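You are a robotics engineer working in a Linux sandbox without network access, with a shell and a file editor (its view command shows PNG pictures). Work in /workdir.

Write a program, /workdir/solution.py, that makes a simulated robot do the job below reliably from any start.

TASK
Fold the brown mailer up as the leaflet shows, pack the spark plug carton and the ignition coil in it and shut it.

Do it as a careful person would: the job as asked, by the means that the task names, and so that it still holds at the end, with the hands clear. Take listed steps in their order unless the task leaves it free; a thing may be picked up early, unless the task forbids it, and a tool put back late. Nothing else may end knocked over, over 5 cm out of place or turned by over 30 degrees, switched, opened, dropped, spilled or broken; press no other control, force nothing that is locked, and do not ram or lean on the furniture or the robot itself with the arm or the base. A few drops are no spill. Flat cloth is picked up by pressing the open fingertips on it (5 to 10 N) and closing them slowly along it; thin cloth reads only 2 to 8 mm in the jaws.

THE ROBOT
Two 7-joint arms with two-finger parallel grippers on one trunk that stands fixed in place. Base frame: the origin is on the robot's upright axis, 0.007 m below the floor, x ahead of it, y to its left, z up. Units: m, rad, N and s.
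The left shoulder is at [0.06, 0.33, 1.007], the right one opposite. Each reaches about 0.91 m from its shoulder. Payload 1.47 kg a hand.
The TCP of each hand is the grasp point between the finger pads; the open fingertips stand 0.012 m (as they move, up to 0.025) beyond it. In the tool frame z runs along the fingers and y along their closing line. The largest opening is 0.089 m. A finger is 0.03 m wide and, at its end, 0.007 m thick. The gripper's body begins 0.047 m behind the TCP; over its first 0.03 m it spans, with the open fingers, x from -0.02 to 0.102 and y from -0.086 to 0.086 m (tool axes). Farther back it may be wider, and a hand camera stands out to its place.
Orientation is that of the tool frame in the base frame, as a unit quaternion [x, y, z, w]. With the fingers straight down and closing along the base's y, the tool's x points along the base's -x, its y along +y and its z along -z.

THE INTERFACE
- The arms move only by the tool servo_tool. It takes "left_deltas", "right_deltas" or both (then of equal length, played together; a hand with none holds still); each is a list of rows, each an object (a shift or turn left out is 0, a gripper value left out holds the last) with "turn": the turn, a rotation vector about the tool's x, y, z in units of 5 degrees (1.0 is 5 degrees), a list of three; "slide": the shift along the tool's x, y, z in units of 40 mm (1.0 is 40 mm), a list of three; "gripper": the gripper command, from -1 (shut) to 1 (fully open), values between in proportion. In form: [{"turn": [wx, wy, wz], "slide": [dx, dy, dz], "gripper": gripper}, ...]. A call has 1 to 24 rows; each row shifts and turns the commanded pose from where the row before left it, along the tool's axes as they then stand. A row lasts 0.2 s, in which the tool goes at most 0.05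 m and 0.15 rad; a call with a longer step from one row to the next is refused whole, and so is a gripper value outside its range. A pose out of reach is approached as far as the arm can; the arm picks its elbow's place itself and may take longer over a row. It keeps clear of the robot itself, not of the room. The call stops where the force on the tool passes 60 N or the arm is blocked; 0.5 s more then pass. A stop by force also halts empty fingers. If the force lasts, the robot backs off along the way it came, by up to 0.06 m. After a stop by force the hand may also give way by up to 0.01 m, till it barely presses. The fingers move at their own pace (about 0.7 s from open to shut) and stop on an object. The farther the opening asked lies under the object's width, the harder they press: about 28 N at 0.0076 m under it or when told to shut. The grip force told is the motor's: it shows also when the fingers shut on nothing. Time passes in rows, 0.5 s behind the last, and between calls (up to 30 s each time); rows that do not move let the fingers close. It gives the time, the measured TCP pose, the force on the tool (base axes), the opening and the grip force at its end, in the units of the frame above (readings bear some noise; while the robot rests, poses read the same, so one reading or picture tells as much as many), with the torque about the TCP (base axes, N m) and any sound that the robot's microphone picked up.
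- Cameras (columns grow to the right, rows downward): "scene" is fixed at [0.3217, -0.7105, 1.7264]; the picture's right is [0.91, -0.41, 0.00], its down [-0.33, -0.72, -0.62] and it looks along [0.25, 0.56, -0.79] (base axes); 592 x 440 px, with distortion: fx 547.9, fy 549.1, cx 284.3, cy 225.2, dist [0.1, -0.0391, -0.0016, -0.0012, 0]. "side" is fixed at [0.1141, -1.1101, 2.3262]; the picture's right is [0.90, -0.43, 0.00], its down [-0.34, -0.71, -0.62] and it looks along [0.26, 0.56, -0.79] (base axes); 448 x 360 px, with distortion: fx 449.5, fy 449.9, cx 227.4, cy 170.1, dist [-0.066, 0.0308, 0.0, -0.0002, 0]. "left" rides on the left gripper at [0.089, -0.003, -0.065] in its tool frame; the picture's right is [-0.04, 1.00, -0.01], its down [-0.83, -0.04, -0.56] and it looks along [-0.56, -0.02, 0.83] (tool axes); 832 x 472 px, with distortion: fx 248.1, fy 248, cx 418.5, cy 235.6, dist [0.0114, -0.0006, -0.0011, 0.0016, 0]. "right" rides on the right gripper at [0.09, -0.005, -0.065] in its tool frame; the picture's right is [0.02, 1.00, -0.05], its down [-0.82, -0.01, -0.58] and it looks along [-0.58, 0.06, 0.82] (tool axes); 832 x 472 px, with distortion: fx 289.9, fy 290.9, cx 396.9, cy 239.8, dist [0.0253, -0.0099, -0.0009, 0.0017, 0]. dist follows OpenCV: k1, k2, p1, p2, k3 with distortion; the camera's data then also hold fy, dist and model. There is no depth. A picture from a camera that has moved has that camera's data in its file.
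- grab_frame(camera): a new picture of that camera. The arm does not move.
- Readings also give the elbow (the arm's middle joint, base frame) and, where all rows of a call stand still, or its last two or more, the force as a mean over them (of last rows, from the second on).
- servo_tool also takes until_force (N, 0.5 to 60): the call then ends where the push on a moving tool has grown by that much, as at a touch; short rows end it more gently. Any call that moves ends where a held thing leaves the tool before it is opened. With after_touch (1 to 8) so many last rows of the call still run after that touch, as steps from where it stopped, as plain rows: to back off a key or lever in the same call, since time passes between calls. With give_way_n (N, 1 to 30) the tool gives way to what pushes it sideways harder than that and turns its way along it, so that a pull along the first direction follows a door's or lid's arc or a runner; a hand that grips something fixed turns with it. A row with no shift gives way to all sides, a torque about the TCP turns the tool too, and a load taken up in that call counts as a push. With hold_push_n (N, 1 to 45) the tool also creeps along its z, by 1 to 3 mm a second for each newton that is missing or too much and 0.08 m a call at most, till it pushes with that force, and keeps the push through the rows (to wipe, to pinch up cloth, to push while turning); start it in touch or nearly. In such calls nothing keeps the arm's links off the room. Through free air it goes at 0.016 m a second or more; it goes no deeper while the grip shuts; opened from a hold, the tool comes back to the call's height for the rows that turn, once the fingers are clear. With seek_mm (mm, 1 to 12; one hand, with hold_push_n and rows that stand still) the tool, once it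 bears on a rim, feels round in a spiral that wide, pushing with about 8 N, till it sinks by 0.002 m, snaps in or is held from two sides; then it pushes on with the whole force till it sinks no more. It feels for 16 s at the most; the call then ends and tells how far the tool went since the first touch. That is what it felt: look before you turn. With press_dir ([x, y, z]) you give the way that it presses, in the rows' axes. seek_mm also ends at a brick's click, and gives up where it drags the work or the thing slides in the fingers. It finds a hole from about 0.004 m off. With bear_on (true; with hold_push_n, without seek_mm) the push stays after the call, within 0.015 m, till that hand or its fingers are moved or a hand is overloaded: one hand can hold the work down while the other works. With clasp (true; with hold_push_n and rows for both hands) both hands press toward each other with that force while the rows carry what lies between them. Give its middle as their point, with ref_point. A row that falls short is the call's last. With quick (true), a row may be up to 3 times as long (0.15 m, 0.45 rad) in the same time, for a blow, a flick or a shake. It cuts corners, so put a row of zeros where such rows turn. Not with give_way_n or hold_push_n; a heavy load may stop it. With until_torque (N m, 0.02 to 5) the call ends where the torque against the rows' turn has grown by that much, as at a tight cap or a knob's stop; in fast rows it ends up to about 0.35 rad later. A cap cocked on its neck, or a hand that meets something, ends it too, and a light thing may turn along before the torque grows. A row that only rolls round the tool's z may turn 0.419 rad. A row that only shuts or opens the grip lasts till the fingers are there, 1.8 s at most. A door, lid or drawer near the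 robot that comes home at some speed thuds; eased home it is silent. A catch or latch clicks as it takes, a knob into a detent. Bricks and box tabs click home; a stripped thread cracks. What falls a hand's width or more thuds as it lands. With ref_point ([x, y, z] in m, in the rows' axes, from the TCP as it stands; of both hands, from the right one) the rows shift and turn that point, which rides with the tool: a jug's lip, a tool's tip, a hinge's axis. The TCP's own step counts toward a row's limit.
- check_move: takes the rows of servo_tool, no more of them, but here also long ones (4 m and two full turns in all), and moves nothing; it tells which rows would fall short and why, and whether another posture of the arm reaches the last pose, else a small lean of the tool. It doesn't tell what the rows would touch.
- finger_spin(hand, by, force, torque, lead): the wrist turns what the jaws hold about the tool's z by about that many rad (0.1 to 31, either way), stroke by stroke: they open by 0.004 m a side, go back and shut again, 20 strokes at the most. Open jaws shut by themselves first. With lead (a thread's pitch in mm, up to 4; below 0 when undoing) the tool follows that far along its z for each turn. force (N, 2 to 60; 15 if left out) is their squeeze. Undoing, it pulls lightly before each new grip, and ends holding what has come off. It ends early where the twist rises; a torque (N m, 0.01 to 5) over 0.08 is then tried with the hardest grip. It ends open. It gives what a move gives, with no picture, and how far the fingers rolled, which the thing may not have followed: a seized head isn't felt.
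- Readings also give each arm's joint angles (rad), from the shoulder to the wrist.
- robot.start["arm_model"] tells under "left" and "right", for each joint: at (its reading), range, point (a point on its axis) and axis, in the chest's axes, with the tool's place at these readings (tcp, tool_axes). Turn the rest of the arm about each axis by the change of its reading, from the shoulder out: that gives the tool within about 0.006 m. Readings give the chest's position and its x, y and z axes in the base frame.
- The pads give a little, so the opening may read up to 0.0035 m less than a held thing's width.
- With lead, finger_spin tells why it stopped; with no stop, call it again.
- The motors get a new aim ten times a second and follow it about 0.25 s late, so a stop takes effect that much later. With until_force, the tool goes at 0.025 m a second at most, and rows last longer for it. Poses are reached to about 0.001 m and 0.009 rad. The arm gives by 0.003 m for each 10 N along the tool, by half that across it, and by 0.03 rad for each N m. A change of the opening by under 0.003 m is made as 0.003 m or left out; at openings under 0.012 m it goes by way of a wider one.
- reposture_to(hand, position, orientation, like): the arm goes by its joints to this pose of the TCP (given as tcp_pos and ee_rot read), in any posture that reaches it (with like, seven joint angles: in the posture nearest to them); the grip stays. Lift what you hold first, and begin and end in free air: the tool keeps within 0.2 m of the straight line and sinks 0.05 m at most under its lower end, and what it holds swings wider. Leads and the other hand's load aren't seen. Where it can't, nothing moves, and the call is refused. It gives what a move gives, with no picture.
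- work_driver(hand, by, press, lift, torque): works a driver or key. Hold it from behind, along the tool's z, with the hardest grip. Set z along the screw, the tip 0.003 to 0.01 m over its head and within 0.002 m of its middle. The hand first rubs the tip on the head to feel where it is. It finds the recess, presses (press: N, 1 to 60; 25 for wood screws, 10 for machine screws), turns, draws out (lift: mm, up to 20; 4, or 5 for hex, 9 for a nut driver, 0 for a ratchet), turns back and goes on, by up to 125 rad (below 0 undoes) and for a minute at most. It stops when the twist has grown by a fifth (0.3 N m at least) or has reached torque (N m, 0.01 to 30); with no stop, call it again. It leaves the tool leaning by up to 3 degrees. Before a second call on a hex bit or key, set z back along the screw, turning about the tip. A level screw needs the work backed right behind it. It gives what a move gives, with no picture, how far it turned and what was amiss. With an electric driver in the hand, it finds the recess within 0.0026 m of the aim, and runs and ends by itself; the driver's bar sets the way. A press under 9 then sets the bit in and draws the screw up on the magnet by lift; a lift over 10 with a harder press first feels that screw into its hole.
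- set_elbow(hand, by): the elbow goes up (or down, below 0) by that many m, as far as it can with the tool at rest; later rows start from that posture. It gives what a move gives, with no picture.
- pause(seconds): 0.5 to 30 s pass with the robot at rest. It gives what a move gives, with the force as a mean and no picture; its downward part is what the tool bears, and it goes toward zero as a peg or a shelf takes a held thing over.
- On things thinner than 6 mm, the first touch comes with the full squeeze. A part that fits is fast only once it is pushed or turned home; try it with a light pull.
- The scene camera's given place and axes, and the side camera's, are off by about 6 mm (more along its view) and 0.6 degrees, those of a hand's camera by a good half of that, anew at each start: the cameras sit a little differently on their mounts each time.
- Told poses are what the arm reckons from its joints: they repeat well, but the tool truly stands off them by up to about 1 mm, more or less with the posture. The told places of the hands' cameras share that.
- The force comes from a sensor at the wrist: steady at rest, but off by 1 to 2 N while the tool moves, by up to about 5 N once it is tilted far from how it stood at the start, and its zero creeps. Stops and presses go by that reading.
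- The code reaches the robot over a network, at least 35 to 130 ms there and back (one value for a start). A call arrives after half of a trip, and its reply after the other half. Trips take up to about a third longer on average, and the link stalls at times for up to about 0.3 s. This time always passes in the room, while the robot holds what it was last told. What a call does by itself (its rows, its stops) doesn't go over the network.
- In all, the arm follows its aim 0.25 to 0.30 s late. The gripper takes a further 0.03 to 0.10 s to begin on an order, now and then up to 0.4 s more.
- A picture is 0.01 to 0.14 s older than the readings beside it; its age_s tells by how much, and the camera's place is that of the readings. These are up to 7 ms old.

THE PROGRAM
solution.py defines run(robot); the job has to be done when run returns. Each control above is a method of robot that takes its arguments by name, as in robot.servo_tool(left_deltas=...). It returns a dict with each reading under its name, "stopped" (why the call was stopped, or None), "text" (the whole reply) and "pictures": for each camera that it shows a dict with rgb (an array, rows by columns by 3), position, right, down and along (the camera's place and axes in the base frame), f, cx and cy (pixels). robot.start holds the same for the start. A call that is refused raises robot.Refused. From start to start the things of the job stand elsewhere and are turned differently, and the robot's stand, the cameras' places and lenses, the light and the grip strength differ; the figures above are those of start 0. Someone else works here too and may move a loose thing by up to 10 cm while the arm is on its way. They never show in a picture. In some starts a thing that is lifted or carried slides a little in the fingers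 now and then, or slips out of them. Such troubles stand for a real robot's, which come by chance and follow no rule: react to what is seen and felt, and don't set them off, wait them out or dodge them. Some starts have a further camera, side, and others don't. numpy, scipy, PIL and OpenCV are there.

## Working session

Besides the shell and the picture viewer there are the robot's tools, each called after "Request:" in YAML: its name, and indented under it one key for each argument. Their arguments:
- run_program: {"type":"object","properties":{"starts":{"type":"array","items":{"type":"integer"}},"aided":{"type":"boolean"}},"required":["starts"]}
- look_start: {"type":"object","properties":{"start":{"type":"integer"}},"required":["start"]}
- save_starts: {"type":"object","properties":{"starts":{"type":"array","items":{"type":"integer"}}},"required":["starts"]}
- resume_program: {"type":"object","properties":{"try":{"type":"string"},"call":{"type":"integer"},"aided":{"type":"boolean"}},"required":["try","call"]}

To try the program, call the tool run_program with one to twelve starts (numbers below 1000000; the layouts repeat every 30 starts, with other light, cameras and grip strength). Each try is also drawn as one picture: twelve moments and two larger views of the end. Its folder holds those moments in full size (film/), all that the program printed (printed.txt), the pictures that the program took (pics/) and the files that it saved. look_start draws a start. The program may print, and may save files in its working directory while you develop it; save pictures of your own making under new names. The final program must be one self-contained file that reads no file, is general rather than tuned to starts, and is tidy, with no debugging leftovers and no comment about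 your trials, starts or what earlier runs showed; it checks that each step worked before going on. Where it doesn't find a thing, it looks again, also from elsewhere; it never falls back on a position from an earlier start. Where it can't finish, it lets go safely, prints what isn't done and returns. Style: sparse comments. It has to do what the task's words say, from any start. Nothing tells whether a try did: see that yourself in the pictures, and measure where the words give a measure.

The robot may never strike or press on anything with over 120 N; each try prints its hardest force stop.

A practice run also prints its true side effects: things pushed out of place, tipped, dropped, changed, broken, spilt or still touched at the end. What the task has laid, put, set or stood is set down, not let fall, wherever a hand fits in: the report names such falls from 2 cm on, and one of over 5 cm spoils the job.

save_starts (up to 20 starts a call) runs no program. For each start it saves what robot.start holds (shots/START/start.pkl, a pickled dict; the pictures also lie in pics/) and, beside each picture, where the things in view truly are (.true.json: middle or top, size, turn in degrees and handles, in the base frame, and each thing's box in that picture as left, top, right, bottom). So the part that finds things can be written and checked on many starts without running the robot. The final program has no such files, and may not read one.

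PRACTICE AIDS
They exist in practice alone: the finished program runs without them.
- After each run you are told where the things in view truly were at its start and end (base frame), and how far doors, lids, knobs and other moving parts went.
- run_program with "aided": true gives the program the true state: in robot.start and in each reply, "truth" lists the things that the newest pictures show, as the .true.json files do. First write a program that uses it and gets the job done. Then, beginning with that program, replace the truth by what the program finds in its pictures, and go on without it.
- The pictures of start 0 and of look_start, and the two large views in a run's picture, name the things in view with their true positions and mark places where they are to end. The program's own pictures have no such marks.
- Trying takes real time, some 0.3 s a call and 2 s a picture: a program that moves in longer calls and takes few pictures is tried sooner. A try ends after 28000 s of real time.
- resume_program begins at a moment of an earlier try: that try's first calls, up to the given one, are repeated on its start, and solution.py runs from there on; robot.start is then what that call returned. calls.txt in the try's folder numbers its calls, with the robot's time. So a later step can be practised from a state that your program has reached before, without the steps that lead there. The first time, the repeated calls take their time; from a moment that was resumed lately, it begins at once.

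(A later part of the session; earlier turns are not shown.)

View /tmp/m.png

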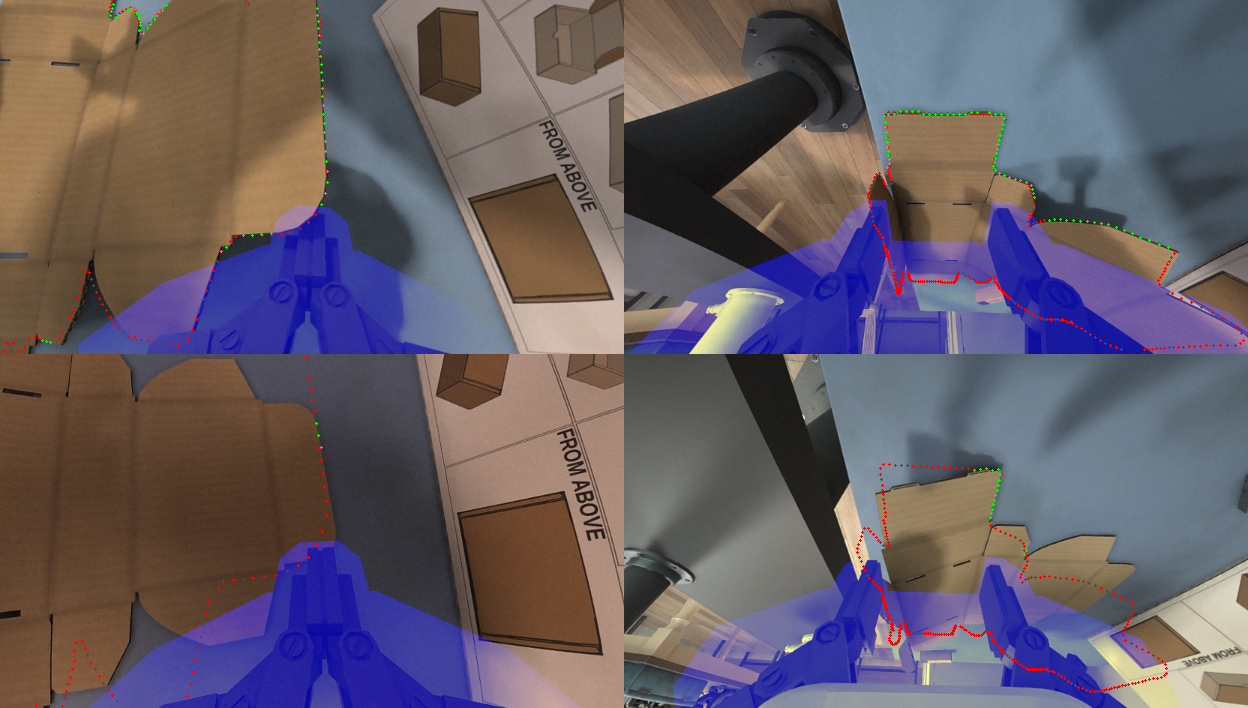

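```bash
cd /workdir && wc -l dev/*.py *.py
```

```text
     7 dev/aid.py
   122 dev/base.py
    75 dev/dbg.py
    18 dev/e1.py
    36 dev/e2.py
    20 dev/e3.py
   261 dev/m0_motion.py
   291 dev/m1_sight.py
    81 dev/m1b_push.py
   270 dev/m2_bench.py
   380 dev/m3_fold.py
   294 dev/old_m2_fold.py
   164 dev/old_m2_onehand.py
   294 dev/old_m2_v039.py
    20 dev/x_all.py
     5 dev/x_back.py
    11 dev/x_click.py
    10 dev/x_ears.py
     4 dev/x_lid.py
    13 dev/x_probe.py
    14 dev/x_side.py
    22 dev/x_walls.py
    20 cam.py
    14 geo.py
    15 lg.py
    31 lib.py
    13 mk.py
    12 mont.py
    19 plan_view.py
  1380 solution.py
    14 summ.py
    21 t_find.py
    25 t_ik.py
     5 t_items.py
    77 t_kin.py
    10 t_look.py
    14 t_plan.py
    12 t_tab.py
  4094 total
```

```bash
cd /workdir && cat dev/m0_motion.py
```

```text
import re
from functools import partial

import cv2
import numpy as np
from scipy import ndimage
from scipy.spatial.transform import Rotation

RIGHT, LEFT = 1, -1
NAME = {RIGHT: 'right', LEFT: 'left'}
SHOULDER = {RIGHT: np.array([60., -330.]), LEFT: np.array([60., 330.])}
OPEN = 88.8
STAND = 170  # the front of the plate that carries the arms


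class Trouble(Exception):
    """A step did not work."""


def unit(v):
    v = np.asarray(v, float)
    return v / np.linalg.norm(v)


def sin(deg):
    return np.sin(np.radians(deg))


def cos(deg):
    return np.cos(np.radians(deg))


def bearing(v):
    return np.degrees(np.arctan2(v[1], v[0]))


def wrap(deg):
    return (deg + 180) % 360 - 180


def turn(rotvec):
    return cv2.Rodrigues(np.radians(np.asarray(rotvec, float)))[0]


def spin(deg):
    return np.array([[cos(deg), -sin(deg)], [sin(deg), cos(deg)]])


def steps(a, b, size):
    return np.linspace(a, b, int(abs(b - a) / size) + 2)[1:]


def axes(pose):
    return turn([-pose[5], pose[4], 0]) @ turn([0, 0, pose[3]]) @ np.diag([1., -1., -1.])


def tip_length(gap):
    return np.sqrt(55 ** 2 - (gap / 2 - 9) ** 2) - 29.9


def tcp(pose):
    return pose[:3] - axes(pose)[:, 2] * tip_length(pose[6])


class Arm:
    def __init__(self, model, chest):
        self.at, self.range = np.array(model['at']), np.array(model['range'])
        self.points = np.array(model['point']) + chest
        self.axis = np.array([unit(a) for a in model['axis']])
        self.tcp = np.array(model['tcp']) + chest
        self.tool = Rotation.from_matrix(np.array(model['tool_axes']).T).as_matrix()

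    def forward(self, q):
        turns = Rotation.from_rotvec(self.axis * (q - self.at)[:, None]).as_matrix()
        R, shift, points, axis = np.eye(3), np.zeros(3), np.zeros((7, 3)), np.zeros((7, 3))
        for i in range(7):
            points[i], axis[i] = R @ self.points[i] + shift, R @ self.axis[i]
            R = R @ turns[i]
            shift = points[i] - R @ self.points[i]
        return R @ self.tcp + shift, R @ self.tool, points, axis

    def toward(self, q, pose, rounds, free=1):
        goal, R = tcp(pose) / 1000, axes(pose)
        for _ in range(rounds):
            p, tool, points, axis = self.forward(q)
            error = np.r_[goal - p, .3 * cv2.Rodrigues(R @ tool.T)[0].ravel()]
            if np.linalg.norm(error) < 1e-3:
                break
            J = np.vstack([np.cross(axis, p - points).T, .3 * axis.T]) * free
            step = J.T @ np.linalg.solve(J @ J.T + 1e-4 * np.eye(6), error)
            q = q + step * min(1, .4 / abs(step).max())
        return q

    def postures(self, pose):
        """Sets of joint angles for a pose, with the upper arm turned more or less."""
        heading = np.radians(bearing(pose[:3] / 1000 - self.points[0])) * self.axis[0, 2]
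        for swivel in np.linspace(-1.5, .3, 7):
            q = self.toward(np.array([heading - swivel, 0, swivel, 2, 0, 1.1, 0]), pose, 25, np.arange(7) != 2)
            q[6] = np.radians(wrap(np.degrees(q[6])))
            yield np.clip(q, *self.range.T)

    def housing(self, q, poses):
        """Where the side of the elbow's housing goes while the servo follows these poses."""
        for pose in poses:
            q = self.toward(q, pose, 4)
            _, _, points, axis = self.forward(q)
            yield points[3] * 1000 + 80 * axis[3]


class Hands:
    def __init__(self, robot):
        self.robot, self.reply, self.clicks, self.carrying, self.pose = robot, robot.start, 0, False, {}
        self.arm = {s: Arm(self.reply['arm_model'][NAME[s]], self.reply['chest position']) for s in NAME}
        self.pose = {s: self.measured(s) for s in NAME}
        self.room, self.free_height = lambda points: 450 - points[:, 1], 900

    def read(self, s, what):
        return np.array(self.reply[f'{NAME[s]}_{what}'], float)

    def measured(self, s):
        R = Rotation.from_quat(self.read(s, 'ee_rot')).as_matrix()
        gap = float(np.clip(self.read(s, 'width') * 1000, 0, OPEN))
        flat = np.hypot(R[0, 2], R[1, 2]) + 1e-12
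        lean = -R[:2, 2] / flat * bearing([-R[2, 2], flat])
        az = bearing(turn([lean[1], -lean[0], 0]) @ R[:, 0])
        tip = self.read(s, 'tcp_pos') * 1000 + R[:, 2] * tip_length(gap)
        near = self.pose[s][3] if self.pose else bearing(tip[:2] - SHOULDER[s]) - s * np.degrees(self.read(s, 'joint angles')[6])
        return np.r_[tip, near + wrap(az - near), lean, gap]

    def rows(self, ways, speed):
        count = max(map(len, ways.values()))
        at, out = {s: self.pose[s] for s in ways}, []
        for k in range(count):
            to = {s: way[min(k, len(way) - 1)] for s, way in ways.items()}
            need = 0
            for s in ways:
                d = to[s] - at[s]
                far = max(np.linalg.norm(d[:3]), np.linalg.norm(tcp(to[s]) - tcp(at[s])))
                need = max(need, far / (.2 * speed), np.linalg.norm(d[3:6]) / 7.5, abs(d[6]) / 20)
            n = int(need) + 1
            out += [{s: at[s] + (to[s] - at[s]) * i / n for s in ways} for i in range(1, n + 1)]
            at = to
        return out

    def move(self, ways, speed=200, settle=0, **options):
        rows = self.rows(ways, speed)
        if LEFT in ways and self.pose[LEFT][2] > self.free_height:
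            self.spare_wall([row[LEFT] for row in rows])
        rows += rows[-1:] * settle
        while rows:
            deltas = {s: [] for s in ways}
            for row in rows[:24]:
                for s, to in row.items():
                    R = axes(self.pose[s])
                    delta = {'slide': (R.T @ (tcp(to) - tcp(self.pose[s])) / 40).tolist(),
                             'turn': (Rotation.from_matrix(R.T @ axes(to)).as_rotvec(degrees=True) / 5).tolist()}
                    if abs(to[6] - self.pose[s][6]) > 1e-6:
                        delta['gripper'] = float(np.clip(2 * to[6] / OPEN - 1, -1, 1))
                    deltas[s].append(delta)
                    self.pose[s] = to
            self.reply = self.robot.servo_tool(**{NAME[s] + '_deltas': d for s, d in deltas.items()}, **options)
            trace(self, ways, options)  #DBG
            stopped = self.reply['stopped']
            self.clicks += sum(line.count('click') for line in self.reply['text'].split('\n') if line.startswith('heard'))
            for s in ways:
                self.track(s, stopped, options)
            if not stopped:
                rows = rows[24:]
            elif 'left the tool' in stopped and not self.carrying:
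                row = re.search(r'row (\d+)', stopped)
                rows = rows[int(row[1]) - 1 if row else min(len(rows), 24) - 1:]
            elif 'until_force' in options and 'left the tool' not in stopped:
                return False
            else:
                raise Trouble(f'a move was stopped: {stopped}')
        return True

    def track(self, s, stopped, options):
        """Rows are relative, so the pose last commanded has to be kept known."""
        error = np.r_[(self.measured(s) - self.pose[s])[:6], 0]
        free = np.linalg.norm(self.read(s, 'wrist_force')) < 3.5
        if stopped or free and np.linalg.norm(error) > 2.5:
            self.pose[s] = self.pose[s] + error
        elif 'hold_push_n' in options:
            self.pose[s] = self.pose[s] + error - np.r_[self.read(s, 'wrist_force') * [.15, .15, .3], 0, 0, 0, 0]

    def awkwardness(self, s, q, poses):
        room = self.room(np.array(list(self.arm[s].housing(q, poses))))
        missed = np.linalg.norm(self.arm[s].forward(q)[0] * 1000 - tcp(poses[0]))
        return max(70 - room.min(), 0) + max(90 - room[-1], 0) + 8 * abs(q[2]) + 10 * max(missed - 8, 0)

    def reposture(self, s, pose, like):
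        pose = np.r_[pose[:6], self.pose[s][6]]
        try:
            self.reply = self.robot.reposture_to(hand=NAME[s], position=(tcp(pose) / 1000).tolist(), like=like.tolist(),
                                                 orientation=Rotation.from_matrix(axes(pose)).as_quat().tolist())
        except self.robot.Refused as refusal:
            log('refused', s, pose, like, refusal)  #DBG
            return
        self.pose[s] = pose
        trace(self, [s], 'R')  #DBG
        self.track(s, self.reply['stopped'], {})

    def spare_wall(self, poses):
        """Before a move through free air, sets the left elbow so that it stays off the wall."""
        cost = partial(self.awkwardness, LEFT, poses=[self.pose[LEFT]] + poses)
        now = cost(self.read(LEFT, 'joint angles'))
        if now > 20:
            like = min(self.arm[LEFT].postures(self.pose[LEFT]), key=cost)
            if cost(like) < now - 15:
                self.reposture(LEFT, self.pose[LEFT], like)

    def swing(self, s, pose):
        """Goes by the joints, which also resets an elbow that has wandered."""
        like = min(self.arm[s].postures(pose), key=partial(self.awkwardness, s, poses=[pose]))
        if abs(self.read(s, 'joint angles') - like).max() > .2:
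            self.reposture(s, pose, like)
        if abs(pose - self.pose[s]).max() > .1:
            self.go(s, pose)

    def go(self, s, *poses, **options):
        return self.move({s: poses}, **options)

    def raised(self, s, by):
        return self.pose[s] + [0, 0, by, 0, 0, 0, 0]

    def bear(self, s, force):
        down = unit(np.r_[.3 * unit(SHOULDER[s] - self.pose[s][:2]), -1])
        self.go(s, self.pose[s], settle=4, hold_push_n=force, bear_on=True,
                press_dir=(axes(self.pose[s]).T @ down).tolist())

    def wait(self, seconds):
        self.reply = self.robot.pause(seconds=seconds)


class Frame:
    """The mailer's axes: x to its right, y toward its lid, z up from the table."""

    def __init__(self, origin, yaw):
        self.origin, self.yaw = np.array(origin, float), yaw

    def point(self, p):
        return self.origin + np.asarray(p, float) @ turn([0, 0, self.yaw]).T

    def local(self, p):
        return (np.asarray(p, float) - self.origin) @ turn([0, 0, self.yaw])

    def pose(self, s, tip, az=0, lean=(0, 0), gap=0, corner=(0, 0)):
        """A pose given for the right hand; it is mirrored for the left one."""
        pose = np.r_[self.point([s * tip[0], tip[1], tip[2]]), self.yaw + 90 + s * (az - 90),
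                     spin(self.yaw) @ [s * lean[0], lean[1]], gap]
        pose[:3] -= axes(pose) @ [corner[0], s * corner[1], 0]
        return pose

    def against(self, s, point, normal, az=0, lean=(0, 0)):
        """The pose in which the shut fingertips just touch a face."""
        pose = self.pose(s, point, az, lean)
        normal = turn([0, 0, self.yaw]) @ unit([s * normal[0], normal[1], normal[2]])
        pose[:3] += normal * (abs(normal @ axes(pose)) @ [13.7, 4.2, -2.3] + 2.3)
        return pose
```

```bash
cd /workdir && cat dev/m3_fold.py
```

```text
class Job(Bench):
    """The folding. Places are in the mailer's frame, for the right hand; s mirrors them."""

    def expect(self, panel, low, high):
        self.measure(panel)
        if not low <= self.mailer[panel] <= high:
            raise Trouble(f'the fold stands at {self.mailer[panel]:.0f} degrees')

    def nearer_hand(self):
        return RIGHT if self.mailer['y'] < 30 else LEFT

    def folded(self, panel, angle):
        self.mailer[panel] = angle
        self.loose.add(panel)

    def hold(self, s, x, y, lean, above=10, gap=0):
        hands = self.hands
        at = lambda z: self.at(s, (x, y, z), 0, lean, gap, (14, 0))
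        hands.go(s, at(85))
        self.confirm()
        hands.go(s, at(above))
        hands.go(s, at(-8), speed=15, until_force=6)
        hands.bear(s, 25)
        self.confirm()

    def hold_flap(self, s):
        self.hold(s, 185, -4, (12, 0), gap=64)

    def let_go(self, s):
        self.hands.go(s, self.hands.raised(s, 145))

    def under_front(self, s, hinge, angle, x):
        radius = hinge + 110.6
        lean = float(np.clip(25 - (angle - 20) / 2, 0, 25))
        y = hinge - radius * cos(angle) - 1.2 * sin(angle) + 14 * sin(lean)
        return self.at(s, (x, y, radius * sin(angle) - 14 * cos(lean)), 90, (0, -lean), 0, (15, 0))

    def reach_under_front(self, s, x):
        pose = self.under_front(s, 0, 0, x)
        shift = lambda y, z: pose + np.r_[spin(self.box.yaw) @ [0, y], z, 0, 0, 0, 0]
        self.hands.go(s, shift(-14, 110), shift(-14, 32))
        if not self.hands.go(s, shift(-12, 9), shift(3, 0), until_force=10):
            raise Trouble('the finger did not get under the front wall')

    def crease_back(self, attempt, s=RIGHT):
        """Lifting the base against the back wall leaves the lid standing off the table, where a finger gets under it."""
        hands = self.hands
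        self.place_blank()
        self.park(s, 90)
        self.hold(-s, 40, 78, (18, 4), 35)
        self.reach_under_front(s, 55)
        hands.go(s, *[self.under_front(s, 56.2, a, 55) for a in steps(0, 60, 8)], settle=3 + 10 * attempt)
        hands.go(s, *[self.under_front(s, 56.2, a, 55) for a in steps(60, 15, 15)],
                 self.at(s, (55, -140, 60), 90, (0, -25), 0, (15, 0)), self.parked(s, 90))
        hands.go(-s, hands.raised(-s, 60), *[self.at(-s, (45, 14, z), 0, (14, 0), 0, (14, 0)) for z in (60, 30)])
        hands.go(-s, hands.raised(-s, -26), speed=40)
        self.let_go(-s)
        self.folded('back', 21)
        self.park()
        self.expect('back', 14, 60)

    def on_front(self, s, angle):
        return self.at(s, (40, -56.2 - 40 * cos(angle) - sin(angle), 1 + 40 * sin(angle) - cos(angle)), 90, corner=(15, 0))

    def fold_front(self, attempt, s=RIGHT):
        hands, top = self.hands, 156 + 3 * attempt
        if self.mailer['front'] < 10 and misplacement(self.mailer.place(), self.work_place(True)) > 1.3:
            self.place_blank()
        self.park(s, 90)
        self.hold(-s, 45, 14, (14, 0), 35)
        self.reach_under_front(s, 40)
        hands.go(s, *[self.under_front(s, -56.2, a, 40) for a in steps(0, 90, 10)], *[self.on_front(s, a) for a in steps(90, top, 10)])
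        hands.wait(10 + 8 * attempt)
        truth(self, 'front over')  #DBG
        hands.go(s, *[self.on_front(s, a) for a in steps(top, 80, 15)],
                 self.at(s, (40, -100, 50), 90), self.at(s, (40, -100, 90), 90), self.parked(s, 90))
        self.let_go(-s)
        self.folded('front', 87)
        for side in NAME:
            self.folded(('front ear', side), -13)
        self.park()
        self.expect('front', 76, 110)

    def on_back(self, s, angle, x=74, radius=195, off=8, az=180, lean=(48, -14)):
        along, normal = np.array([0, cos(angle), sin(angle)]), np.array([0, sin(angle), -cos(angle)])
        return self.box.against(s, [x, 56.2, 1.2] + radius * along + off * normal, normal, az, lean)

    def fold_back(self, attempt, s=RIGHT):
        hands = self.hands
        self.park(s)
        self.hold(-s, 45, 14, (14, 0), 35)
        low = max(self.mailer['back'] - 3, 14)
        hands.go(s, self.at(s, (160, 200, 130), 180, (48, -14)), self.on_back(s, low, 125, 200))
        hands.go(s, self.on_back(s, low), *[self.on_back(s, a) for a in steps(low, 84, 8)], speed=120, settle=3)
        hands.go(s, *[self.on_back(s, a) for a in steps(84, max(low, 28), 12)])
        self.folded('back', max(low, 31))
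        self.let_go(-s)
        self.hold_flap(-s)
        hands.go(s, *[self.on_back(s, a) for a in steps(max(low, 28), 120, 8)], speed=150)
        hands.go(s, self.on_back(s, 135, 50, 150, 2, 180, (35, 0)), self.on_back(s, 135, 40, 100, 1, 90, (5, 5)),
                 self.on_back(s, 135, 40, 45, 1, 90, (0, 5)))
        hands.go(s, self.on_back(s, 157, 40, 36, 1, 90, (0, 5)), speed=40)
        hands.wait(10 + 8 * attempt)
        truth(self, 'back over')  #DBG
        hands.go(s, self.on_back(s, 120, 40, 40, 1, 90, (0, 5)), self.at(s, (60, 125, 50), 90, (15, 0)), speed=80)
        hands.go(s, self.at(s, (220, 125, 110), 90, (15, 0)), self.parked(s, 90))
        self.let_go(-s)
        self.folded('back', 90)
        self.folded('lid', 2)
        for side in NAME:
            self.folded(('back ear', side), -20)
        self.park()
        self.expect('back', 76, 110)

    def on_front_wall(self, s, z, gap):
        return self.at(s, (45, -56.2, z), 0, (8, 0), gap)

    def pinch(self, s, low=28):
        hands = self.hands
        hands.go(s, self.at(s, (170, -70, 130), 0, (8, 0), 44), self.on_front_wall(s, 90, 44))
        self.confirm()
        hands.go(s, self.on_front_wall(s, 70, 44), self.on_front_wall(s, low, 44), self.on_front_wall(s, low, 0), speed=120, settle=3)
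        if not 1 < hands.measured(s)[6] < 6:
            raise Trouble('the front wall is not between the fingers')
        self.mailer['front'] = 90
        self.confirm(20)

    def unpinch(self, s):
        hands = self.hands
        hands.go(s, np.r_[hands.pose[s][:6], 30], settle=1)
        hands.go(s, self.on_front_wall(s, 80, 30), self.at(s, (170, -70, 130), 0, (8, 0), 30))

    def bring_in(self, attempt=0):
        goal = self.work_place(False)
        for _ in range(3):
            if misplacement(self.mailer.place(), goal) < .9:
                return
            s = self.nearer_hand()
            self.pinch(s, 37)
            self.mailer.update(zip(('x', 'y', 'yaw'), goal))
            self.box = self.mailer.frame()
            self.hands.go(s, self.on_front_wall(s, 38, 0), speed=60)
            self.unpinch(s)
            self.park()
            self.look()
        raise Trouble('the mailer does not stay in its place')

    def on_ear(self, s, end, angle, z=37):
        radius = np.interp(angle, (90, 140), (31, 38))
        off = 2 + 6.5 * abs(cos(angle))
        x = 86.7 + radius * cos(angle) + off * sin(angle)
        y = end * (56.2 - radius * sin(angle) + off * cos(angle))
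        swing = np.interp(angle, (40, 130), (0, 22 if end > 0 else 0))
        lean = np.interp(angle, (40, 130), (56, 50))
        return self.at(s, (x, y, z), 180 - swing, (lean * cos(swing), -lean * sin(swing)), 0, (15, 0))

    def fold_ears(self, attempt, s):
        hands, ears = self.hands, {1: ('back ear', s), -1: ('front ear', s)}
        self.bring_in()
        self.park(s)
        self.hold_flap(-s)
        for end, ear in ears.items():
            if self.mailer[ear] < 68:
                at = lambda x, y, z: self.at(s, (x, end * y, z), 180, (56, 0), 0, (15, 0))
                hands.go(s, at(170, 0, 90), at(170, 105, 70), at(118, 105, 37), at(118, 64, 37))
                hands.go(s, *[self.on_ear(s, end, a) for a in steps(0, 150, 12)], speed=60)
                hands.wait(4 + 6 * attempt)
                hands.go(s, self.on_ear(s, end, 125, 42), self.on_ear(s, end, 110, 80), at(120, 0, 90), speed=100)
                self.folded(ear, 81)
                self.confirm()
        for ear in ears.values():
            self.expect(ear, 68, 110)
        self.let_go(-s)
        self.park()
        self.look()

    def rolled(self, s, angle, pivot):
        x, z = np.array([pivot, 0]) + spin(-angle) @ [45 - pivot, 28]
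        return self.at(s, (x, -56.2, z), 0, (8 + angle, 0))

    def under_side(self, s, angle):
        lean = np.interp(angle, (30, 90), (50, 25))
        off = np.interp(angle, (20, 60), (9, 4))
        return self.at(s, (89.5 + 102 * cos(angle) + off * sin(angle), -15, 1.2 + 102 * sin(angle) - off * cos(angle)),
                       180, (lean, 0), 0, (15, 0))

    def raise_side(self, s):
        """One hand tips the mailer by its front wall, so that the other gets under the side wall."""
        hands = self.hands
        pivot = 90 if self.mailer['outer', -s] > 45 else 204
        roll = bearing([pivot + 204, 50])
        beside = lambda z: self.at(s, (225, -15, z), 180, (50, 0), 0, (15, 0))
        hands.move({-s: [self.rolled(-s, roll, pivot)], s: [beside(90), beside(28)]}, settle=2)
        hands.go(s, self.under_side(s, 20))
        hands.go(-s, self.rolled(-s, 0, pivot), speed=60)
        hands.go(s, *[self.under_side(s, a) for a in steps(20, 100, 10)], speed=100, settle=3)
        truth(self, 'side up', ('scene', NAME[s]))  #DBG

    def inner_wall(self, angle, radius):
        """A point on the inner wall's face, and its normal, when it is bent over by this angle."""
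        top = min(.75 * angle, 90)
        normal = np.array([cos(angle), 0, sin(angle)])
        hinge = np.array([89.5 - 6 * sin(top), 0, 55.6 + 6 * cos(top)])
        return hinge + radius * np.array([-sin(angle), 0, cos(angle)]) + 1.2 * normal, normal

    def over_side(self, s, angle):
        point, normal = self.inner_wall(angle, np.interp(angle, (40, 105), (27, 13)))
        return self.box.against(s, point - [0, 12, 0], normal, 180, (np.interp(angle, (20, 80), (35, 60)), 0))

    def lock_side(self, s):
        """One hand backs the outer wall while the other sweeps the inner wall down until its tabs click."""
        hands = self.hands
        inside = lambda x, z: self.at(-s, (-x, 0, z), 0, (28, 0), 0, (-15, 0))
        sweep = lambda angle: inside(*self.inner_wall(angle, 33)[0][::2])
        beside = lambda x, z, corner: self.at(s, (x, -4, z), 180, (55, 0), 0, (15 * corner, 0))
        hands.go(s, *[self.over_side(s, a) for a in steps(20, 115, 10)], speed=80)
        hands.go(-s, *[self.on_front_wall(-s, z, 30) for z in (28, 28, 80)], inside(20, 95), inside(48, 80), sweep(112))
        hands.go(s, beside(85, 62, -1), beside(112, 58, -1), beside(97, 46, 1), beside(91, 44, 1), speed=100)
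        hands.clicks = 0
        hands.go(-s, *[sweep(a) for a in steps(112, 160, 10)], speed=50)
        for extra in (0, 3, 6):
            hands.go(s, beside(97, 46, 1), beside(91, 44, 1), speed=100) if extra else None
            hands.go(-s, inside(76, 22), inside(84, 27), inside(92 + extra, 29), speed=25, settle=2)
            hands.go(-s, inside(83.5, 26), inside(83.5, 26), inside(83.5, 14.5), speed=25, settle=2)
            truth(self, 'dragged', (NAME[s],))  #DBG
            hands.go(s, beside(96, 46, 1), beside(112, 58, -1))
            if hands.clicks < 2:
                hands.go(s, beside(95, 64, -1), beside(83.5, 64, -1))
                hands.go(s, beside(83.5, 53.5 - extra, -1), speed=20, settle=2)
                hands.go(s, beside(85, 66, -1), beside(112, 60, -1))
            if hands.clicks >= 2:
                break
        hands.go(-s, inside(75, 25), inside(60, 110), self.at(-s, (120, -30, 130), 0, (20, 0)))

    def fold_side(self, attempt, s):
        self.bring_in()
        self.park(s)
        self.pinch(-s)
        self.raise_side(s)
        self.lock_side(s)
        for name in ('outer', 'top', 'inner', 'front ear', 'back ear'):
            self.mailer[name, s] = 90
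            self.loose.discard((name, s))
        self.park()
        self.expect(('outer', s), 84, 96)

    def pack(self, attempt, name):
        hands = self.hands
        self.bring_in()
        self.stand_back()
        s, item, lean = self.pick(name)
        if lean != (10, 0):
            self.put_aside(s, name, item, lean, self.table.under(self.mailer, 60))
            s, item, lean = self.pick(name)
        side = -s if s in self.packed.values() else s
        gap, floor = hands.pose[s][6], hands.pose[s][2] - self.mailer['z'] - 36 + 2.4
        hands.go(s, hands.raised(s, 90), speed=100)
        hands.go(s, self.at(s, (220, -20, 120), 225, (-7, -7), gap), self.at(s, (130, -20, 75), 265, (0, -10), gap), speed=150)
        self.look()
        at = lambda y, z: self.at(s, (27 * s * side, y, z), 270, (0, -10), gap)
        hands.go(s, at(-10, 75), at(0, 70), speed=100)
        hands.go(s, at(0, 30), until_force=4)
        self.set_down(s, at(min(53 - item['length'] / 2, 8), floor))
        hands.go(s, self.at(s, (110, -20, 95), 265, (0, -10), hands.pose[s][6]), self.parked(s, 180))
        self.packed[name] = side
        self.park()
        self.look()

    def through_wing(self, s, out, gap):
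        return self.at(s, (69 + out * sin(70), 58, 108 + out * cos(70)), 180, (70, 0), gap)

    def on_tuck(self, s, angle, x):
        y, z = np.array([57, 165.3]) + spin(angle) @ [3.5, 38]
        return self.at(s, (x, y + 25, z - 2.3), 0, (15, 0), 44, (15, 0))

    def fold_tuck(self, attempt):
        """The tuck flap is only creased lightly: its spring against the front wall is what keeps the lid shut."""
        hands = self.hands
        over = lambda *tip: self.at(s, tip, 0, (15, 0), 44)
        self.bring_in()
        s = self.nearer_hand()
        self.park(-s)
        hands.go(-s, self.at(-s, (200, 58, 160), 180, (60, 0), 40), self.through_wing(-s, 75, 40))
        self.confirm()
        hands.go(-s, self.through_wing(-s, 0, 40), self.through_wing(-s, 0, 0), settle=3)
        hands.go(s, over(150, 10, 245), over(20, 100, 240), self.on_tuck(s, -20, 0))
        hands.go(s, *[self.on_tuck(s, a, 0) for a in steps(-20, 100 + 5 * attempt, 15)], speed=50)
        hands.go(s, over(0, 55, 230), over(170, 0, 220))
        hands.go(-s, *[self.through_wing(-s, out, 16) for out in (0, 0, 80)], self.parked(-s, 180))
        self.folded('tuck', 42)
        self.park()
        self.expect('tuck', 30, 75)

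    def on_wing(self, s, angle):
        off = 2 + 6.5 * abs(cos(angle))
        return self.at(s, (80 + 35 * cos(angle) + off * sin(angle), 57 - 35 * sin(angle) + off * cos(angle), 103), 180,
                       (np.interp(angle, (20, 120), (45, 62)), 0), 0, (15, 0))

    def fold_wing(self, attempt, s):
        hands, top = self.hands, 170 + 3 * attempt
        at = lambda x, y: self.at(s, (x, y, 103), 180, (45, 0), 0, (15, 0))
        self.bring_in()
        self.park(s)
        self.pinch(-s, 37)
        hands.go(s, at(142, 50), at(138, 80), at(116, 80))
        hands.go(s, *[self.on_wing(s, a) for a in steps(0, top, 12)], speed=60)
        hands.wait(6 + 8 * attempt)
        truth(self, 'wing over', ('scene', NAME[s]))  #DBG
        hands.go(s, *[self.on_wing(s, a) for a in steps(top, 80, 20)], at(140, 10), speed=100)
        self.folded(('wing', s), 91)
        self.expect(('wing', s), 86, 115)
        self.unpinch(-s)
        hands.go(s, self.parked(s, 180))
        self.park()
        self.look()

    def astride(self, s, lid, tuck, slack=0):
        """One fingertip on the lid and the other on the tuck flap, when they stand at these angles."""
        lean = np.interp(lid, (45, 64), (0, 12))
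        front = [0, 109.7] + spin(tuck) @ [3.5, np.interp(lid, (10, 50, 72), (36, 32, 22))]
        span = (3.5 - front[0]) / cos(lid - lean) + slack
        y, z = np.array([56.2, 55.6]) + spin(lid) @ front + spin(lean) @ [span / 2, -2.3]
        return self.at(s, (62, y, z), 0, (20, -lean), span - 4.6, (15, 0))

    def on_lid(self, s, angle):
        y, z = np.array([56.2, 55.6]) + spin(angle) @ [3.5, 62] - spin(12) @ [32.3, 2.3]
        return self.at(s, (62, y, z), 0, (20, -12), 60, (15, 0))

    def shut_lid(self, attempt):
        hands = self.hands
        self.bring_in()
        s = self.nearer_hand()
        pin = lambda *tip: self.at(-s, tip, 270, (0, -6), 40, (-15, 0))
        over = lambda *tip: self.at(s, tip, 0, (20, 0), 44)
        self.park(-s)
        hands.go(-s, self.at(-s, (170, -70, 130), 200, (8, 0), 40), pin(110, -65, 110), pin(52, -53, 90))
        self.confirm()
        hands.go(-s, pin(52, -53, 66))
        if hands.go(-s, pin(52, -53, 46), speed=15, until_force=5):
            raise Trouble('the front wall was not felt')
        hands.bear(-s, 22)
        self.confirm()
        hands.go(s, over(170, 40, 230), over(55, 55, 230), self.on_tuck(s, 35, 62))
        hands.go(s, *[self.on_tuck(s, a, 62) for a in steps(35, 80, 15)], self.astride(s, 8, 95, 8),
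                 *[self.astride(s, a, min(117, 180 - a)) for a in steps(6, 72, 6)], speed=40)
        truth(self, 'lid 72', ('scene', NAME[-s]))  #DBG
        hands.go(s, self.on_lid(s, 79), speed=30)
        hands.go(-s, pin(52, -58, 85), pin(110, -75, 110), self.at(-s, (170, -70, 130), 200, (8, 0), 40))
        hands.go(s, *[self.on_lid(s, a) for a in steps(79, 100, 6)], speed=20, settle=10)
        self.let_go(s)
        self.mailer.update(lid=91, tuck=88)
        self.loose.clear()
        self.park()
        self.expect('lid', 86, 96)

    def retreat(self):
        hands = self.hands
        hands.carrying = False
        hands.move({s: [np.r_[hands.pose[s][:6], min(hands.measured(s)[6] + 14, OPEN)]] for s in NAME}, settle=2)
        for s in NAME:
            pose = hands.pose[s]
            hands.go(s, pose - np.r_[90 * axes(pose)[:, 2], 0, 0, 0, 0], speed=80)

    def stages(self):
        yield 'find the mailer', self.survey
        yield 'crease the back wall', self.crease_back
        yield 'fold the front wall', self.fold_front
        yield 'fold the back wall', self.fold_back
        for s in (RIGHT, LEFT):
            yield f'fold the {NAME[s]} ears', partial(self.fold_ears, s=s)
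        for s in (LEFT, RIGHT):
            yield f'fold the {NAME[s]} side wall', partial(self.fold_side, s=s)
        for name in ('coil', 'carton'):
            yield f'pack the {name}', partial(self.pack, name=name)
        yield 'fold the tuck flap', self.fold_tuck
        for s in (RIGHT, LEFT):
            yield f'fold the {NAME[s]} wing', partial(self.fold_wing, s=s)
        yield 'shut the lid', self.shut_lid
```

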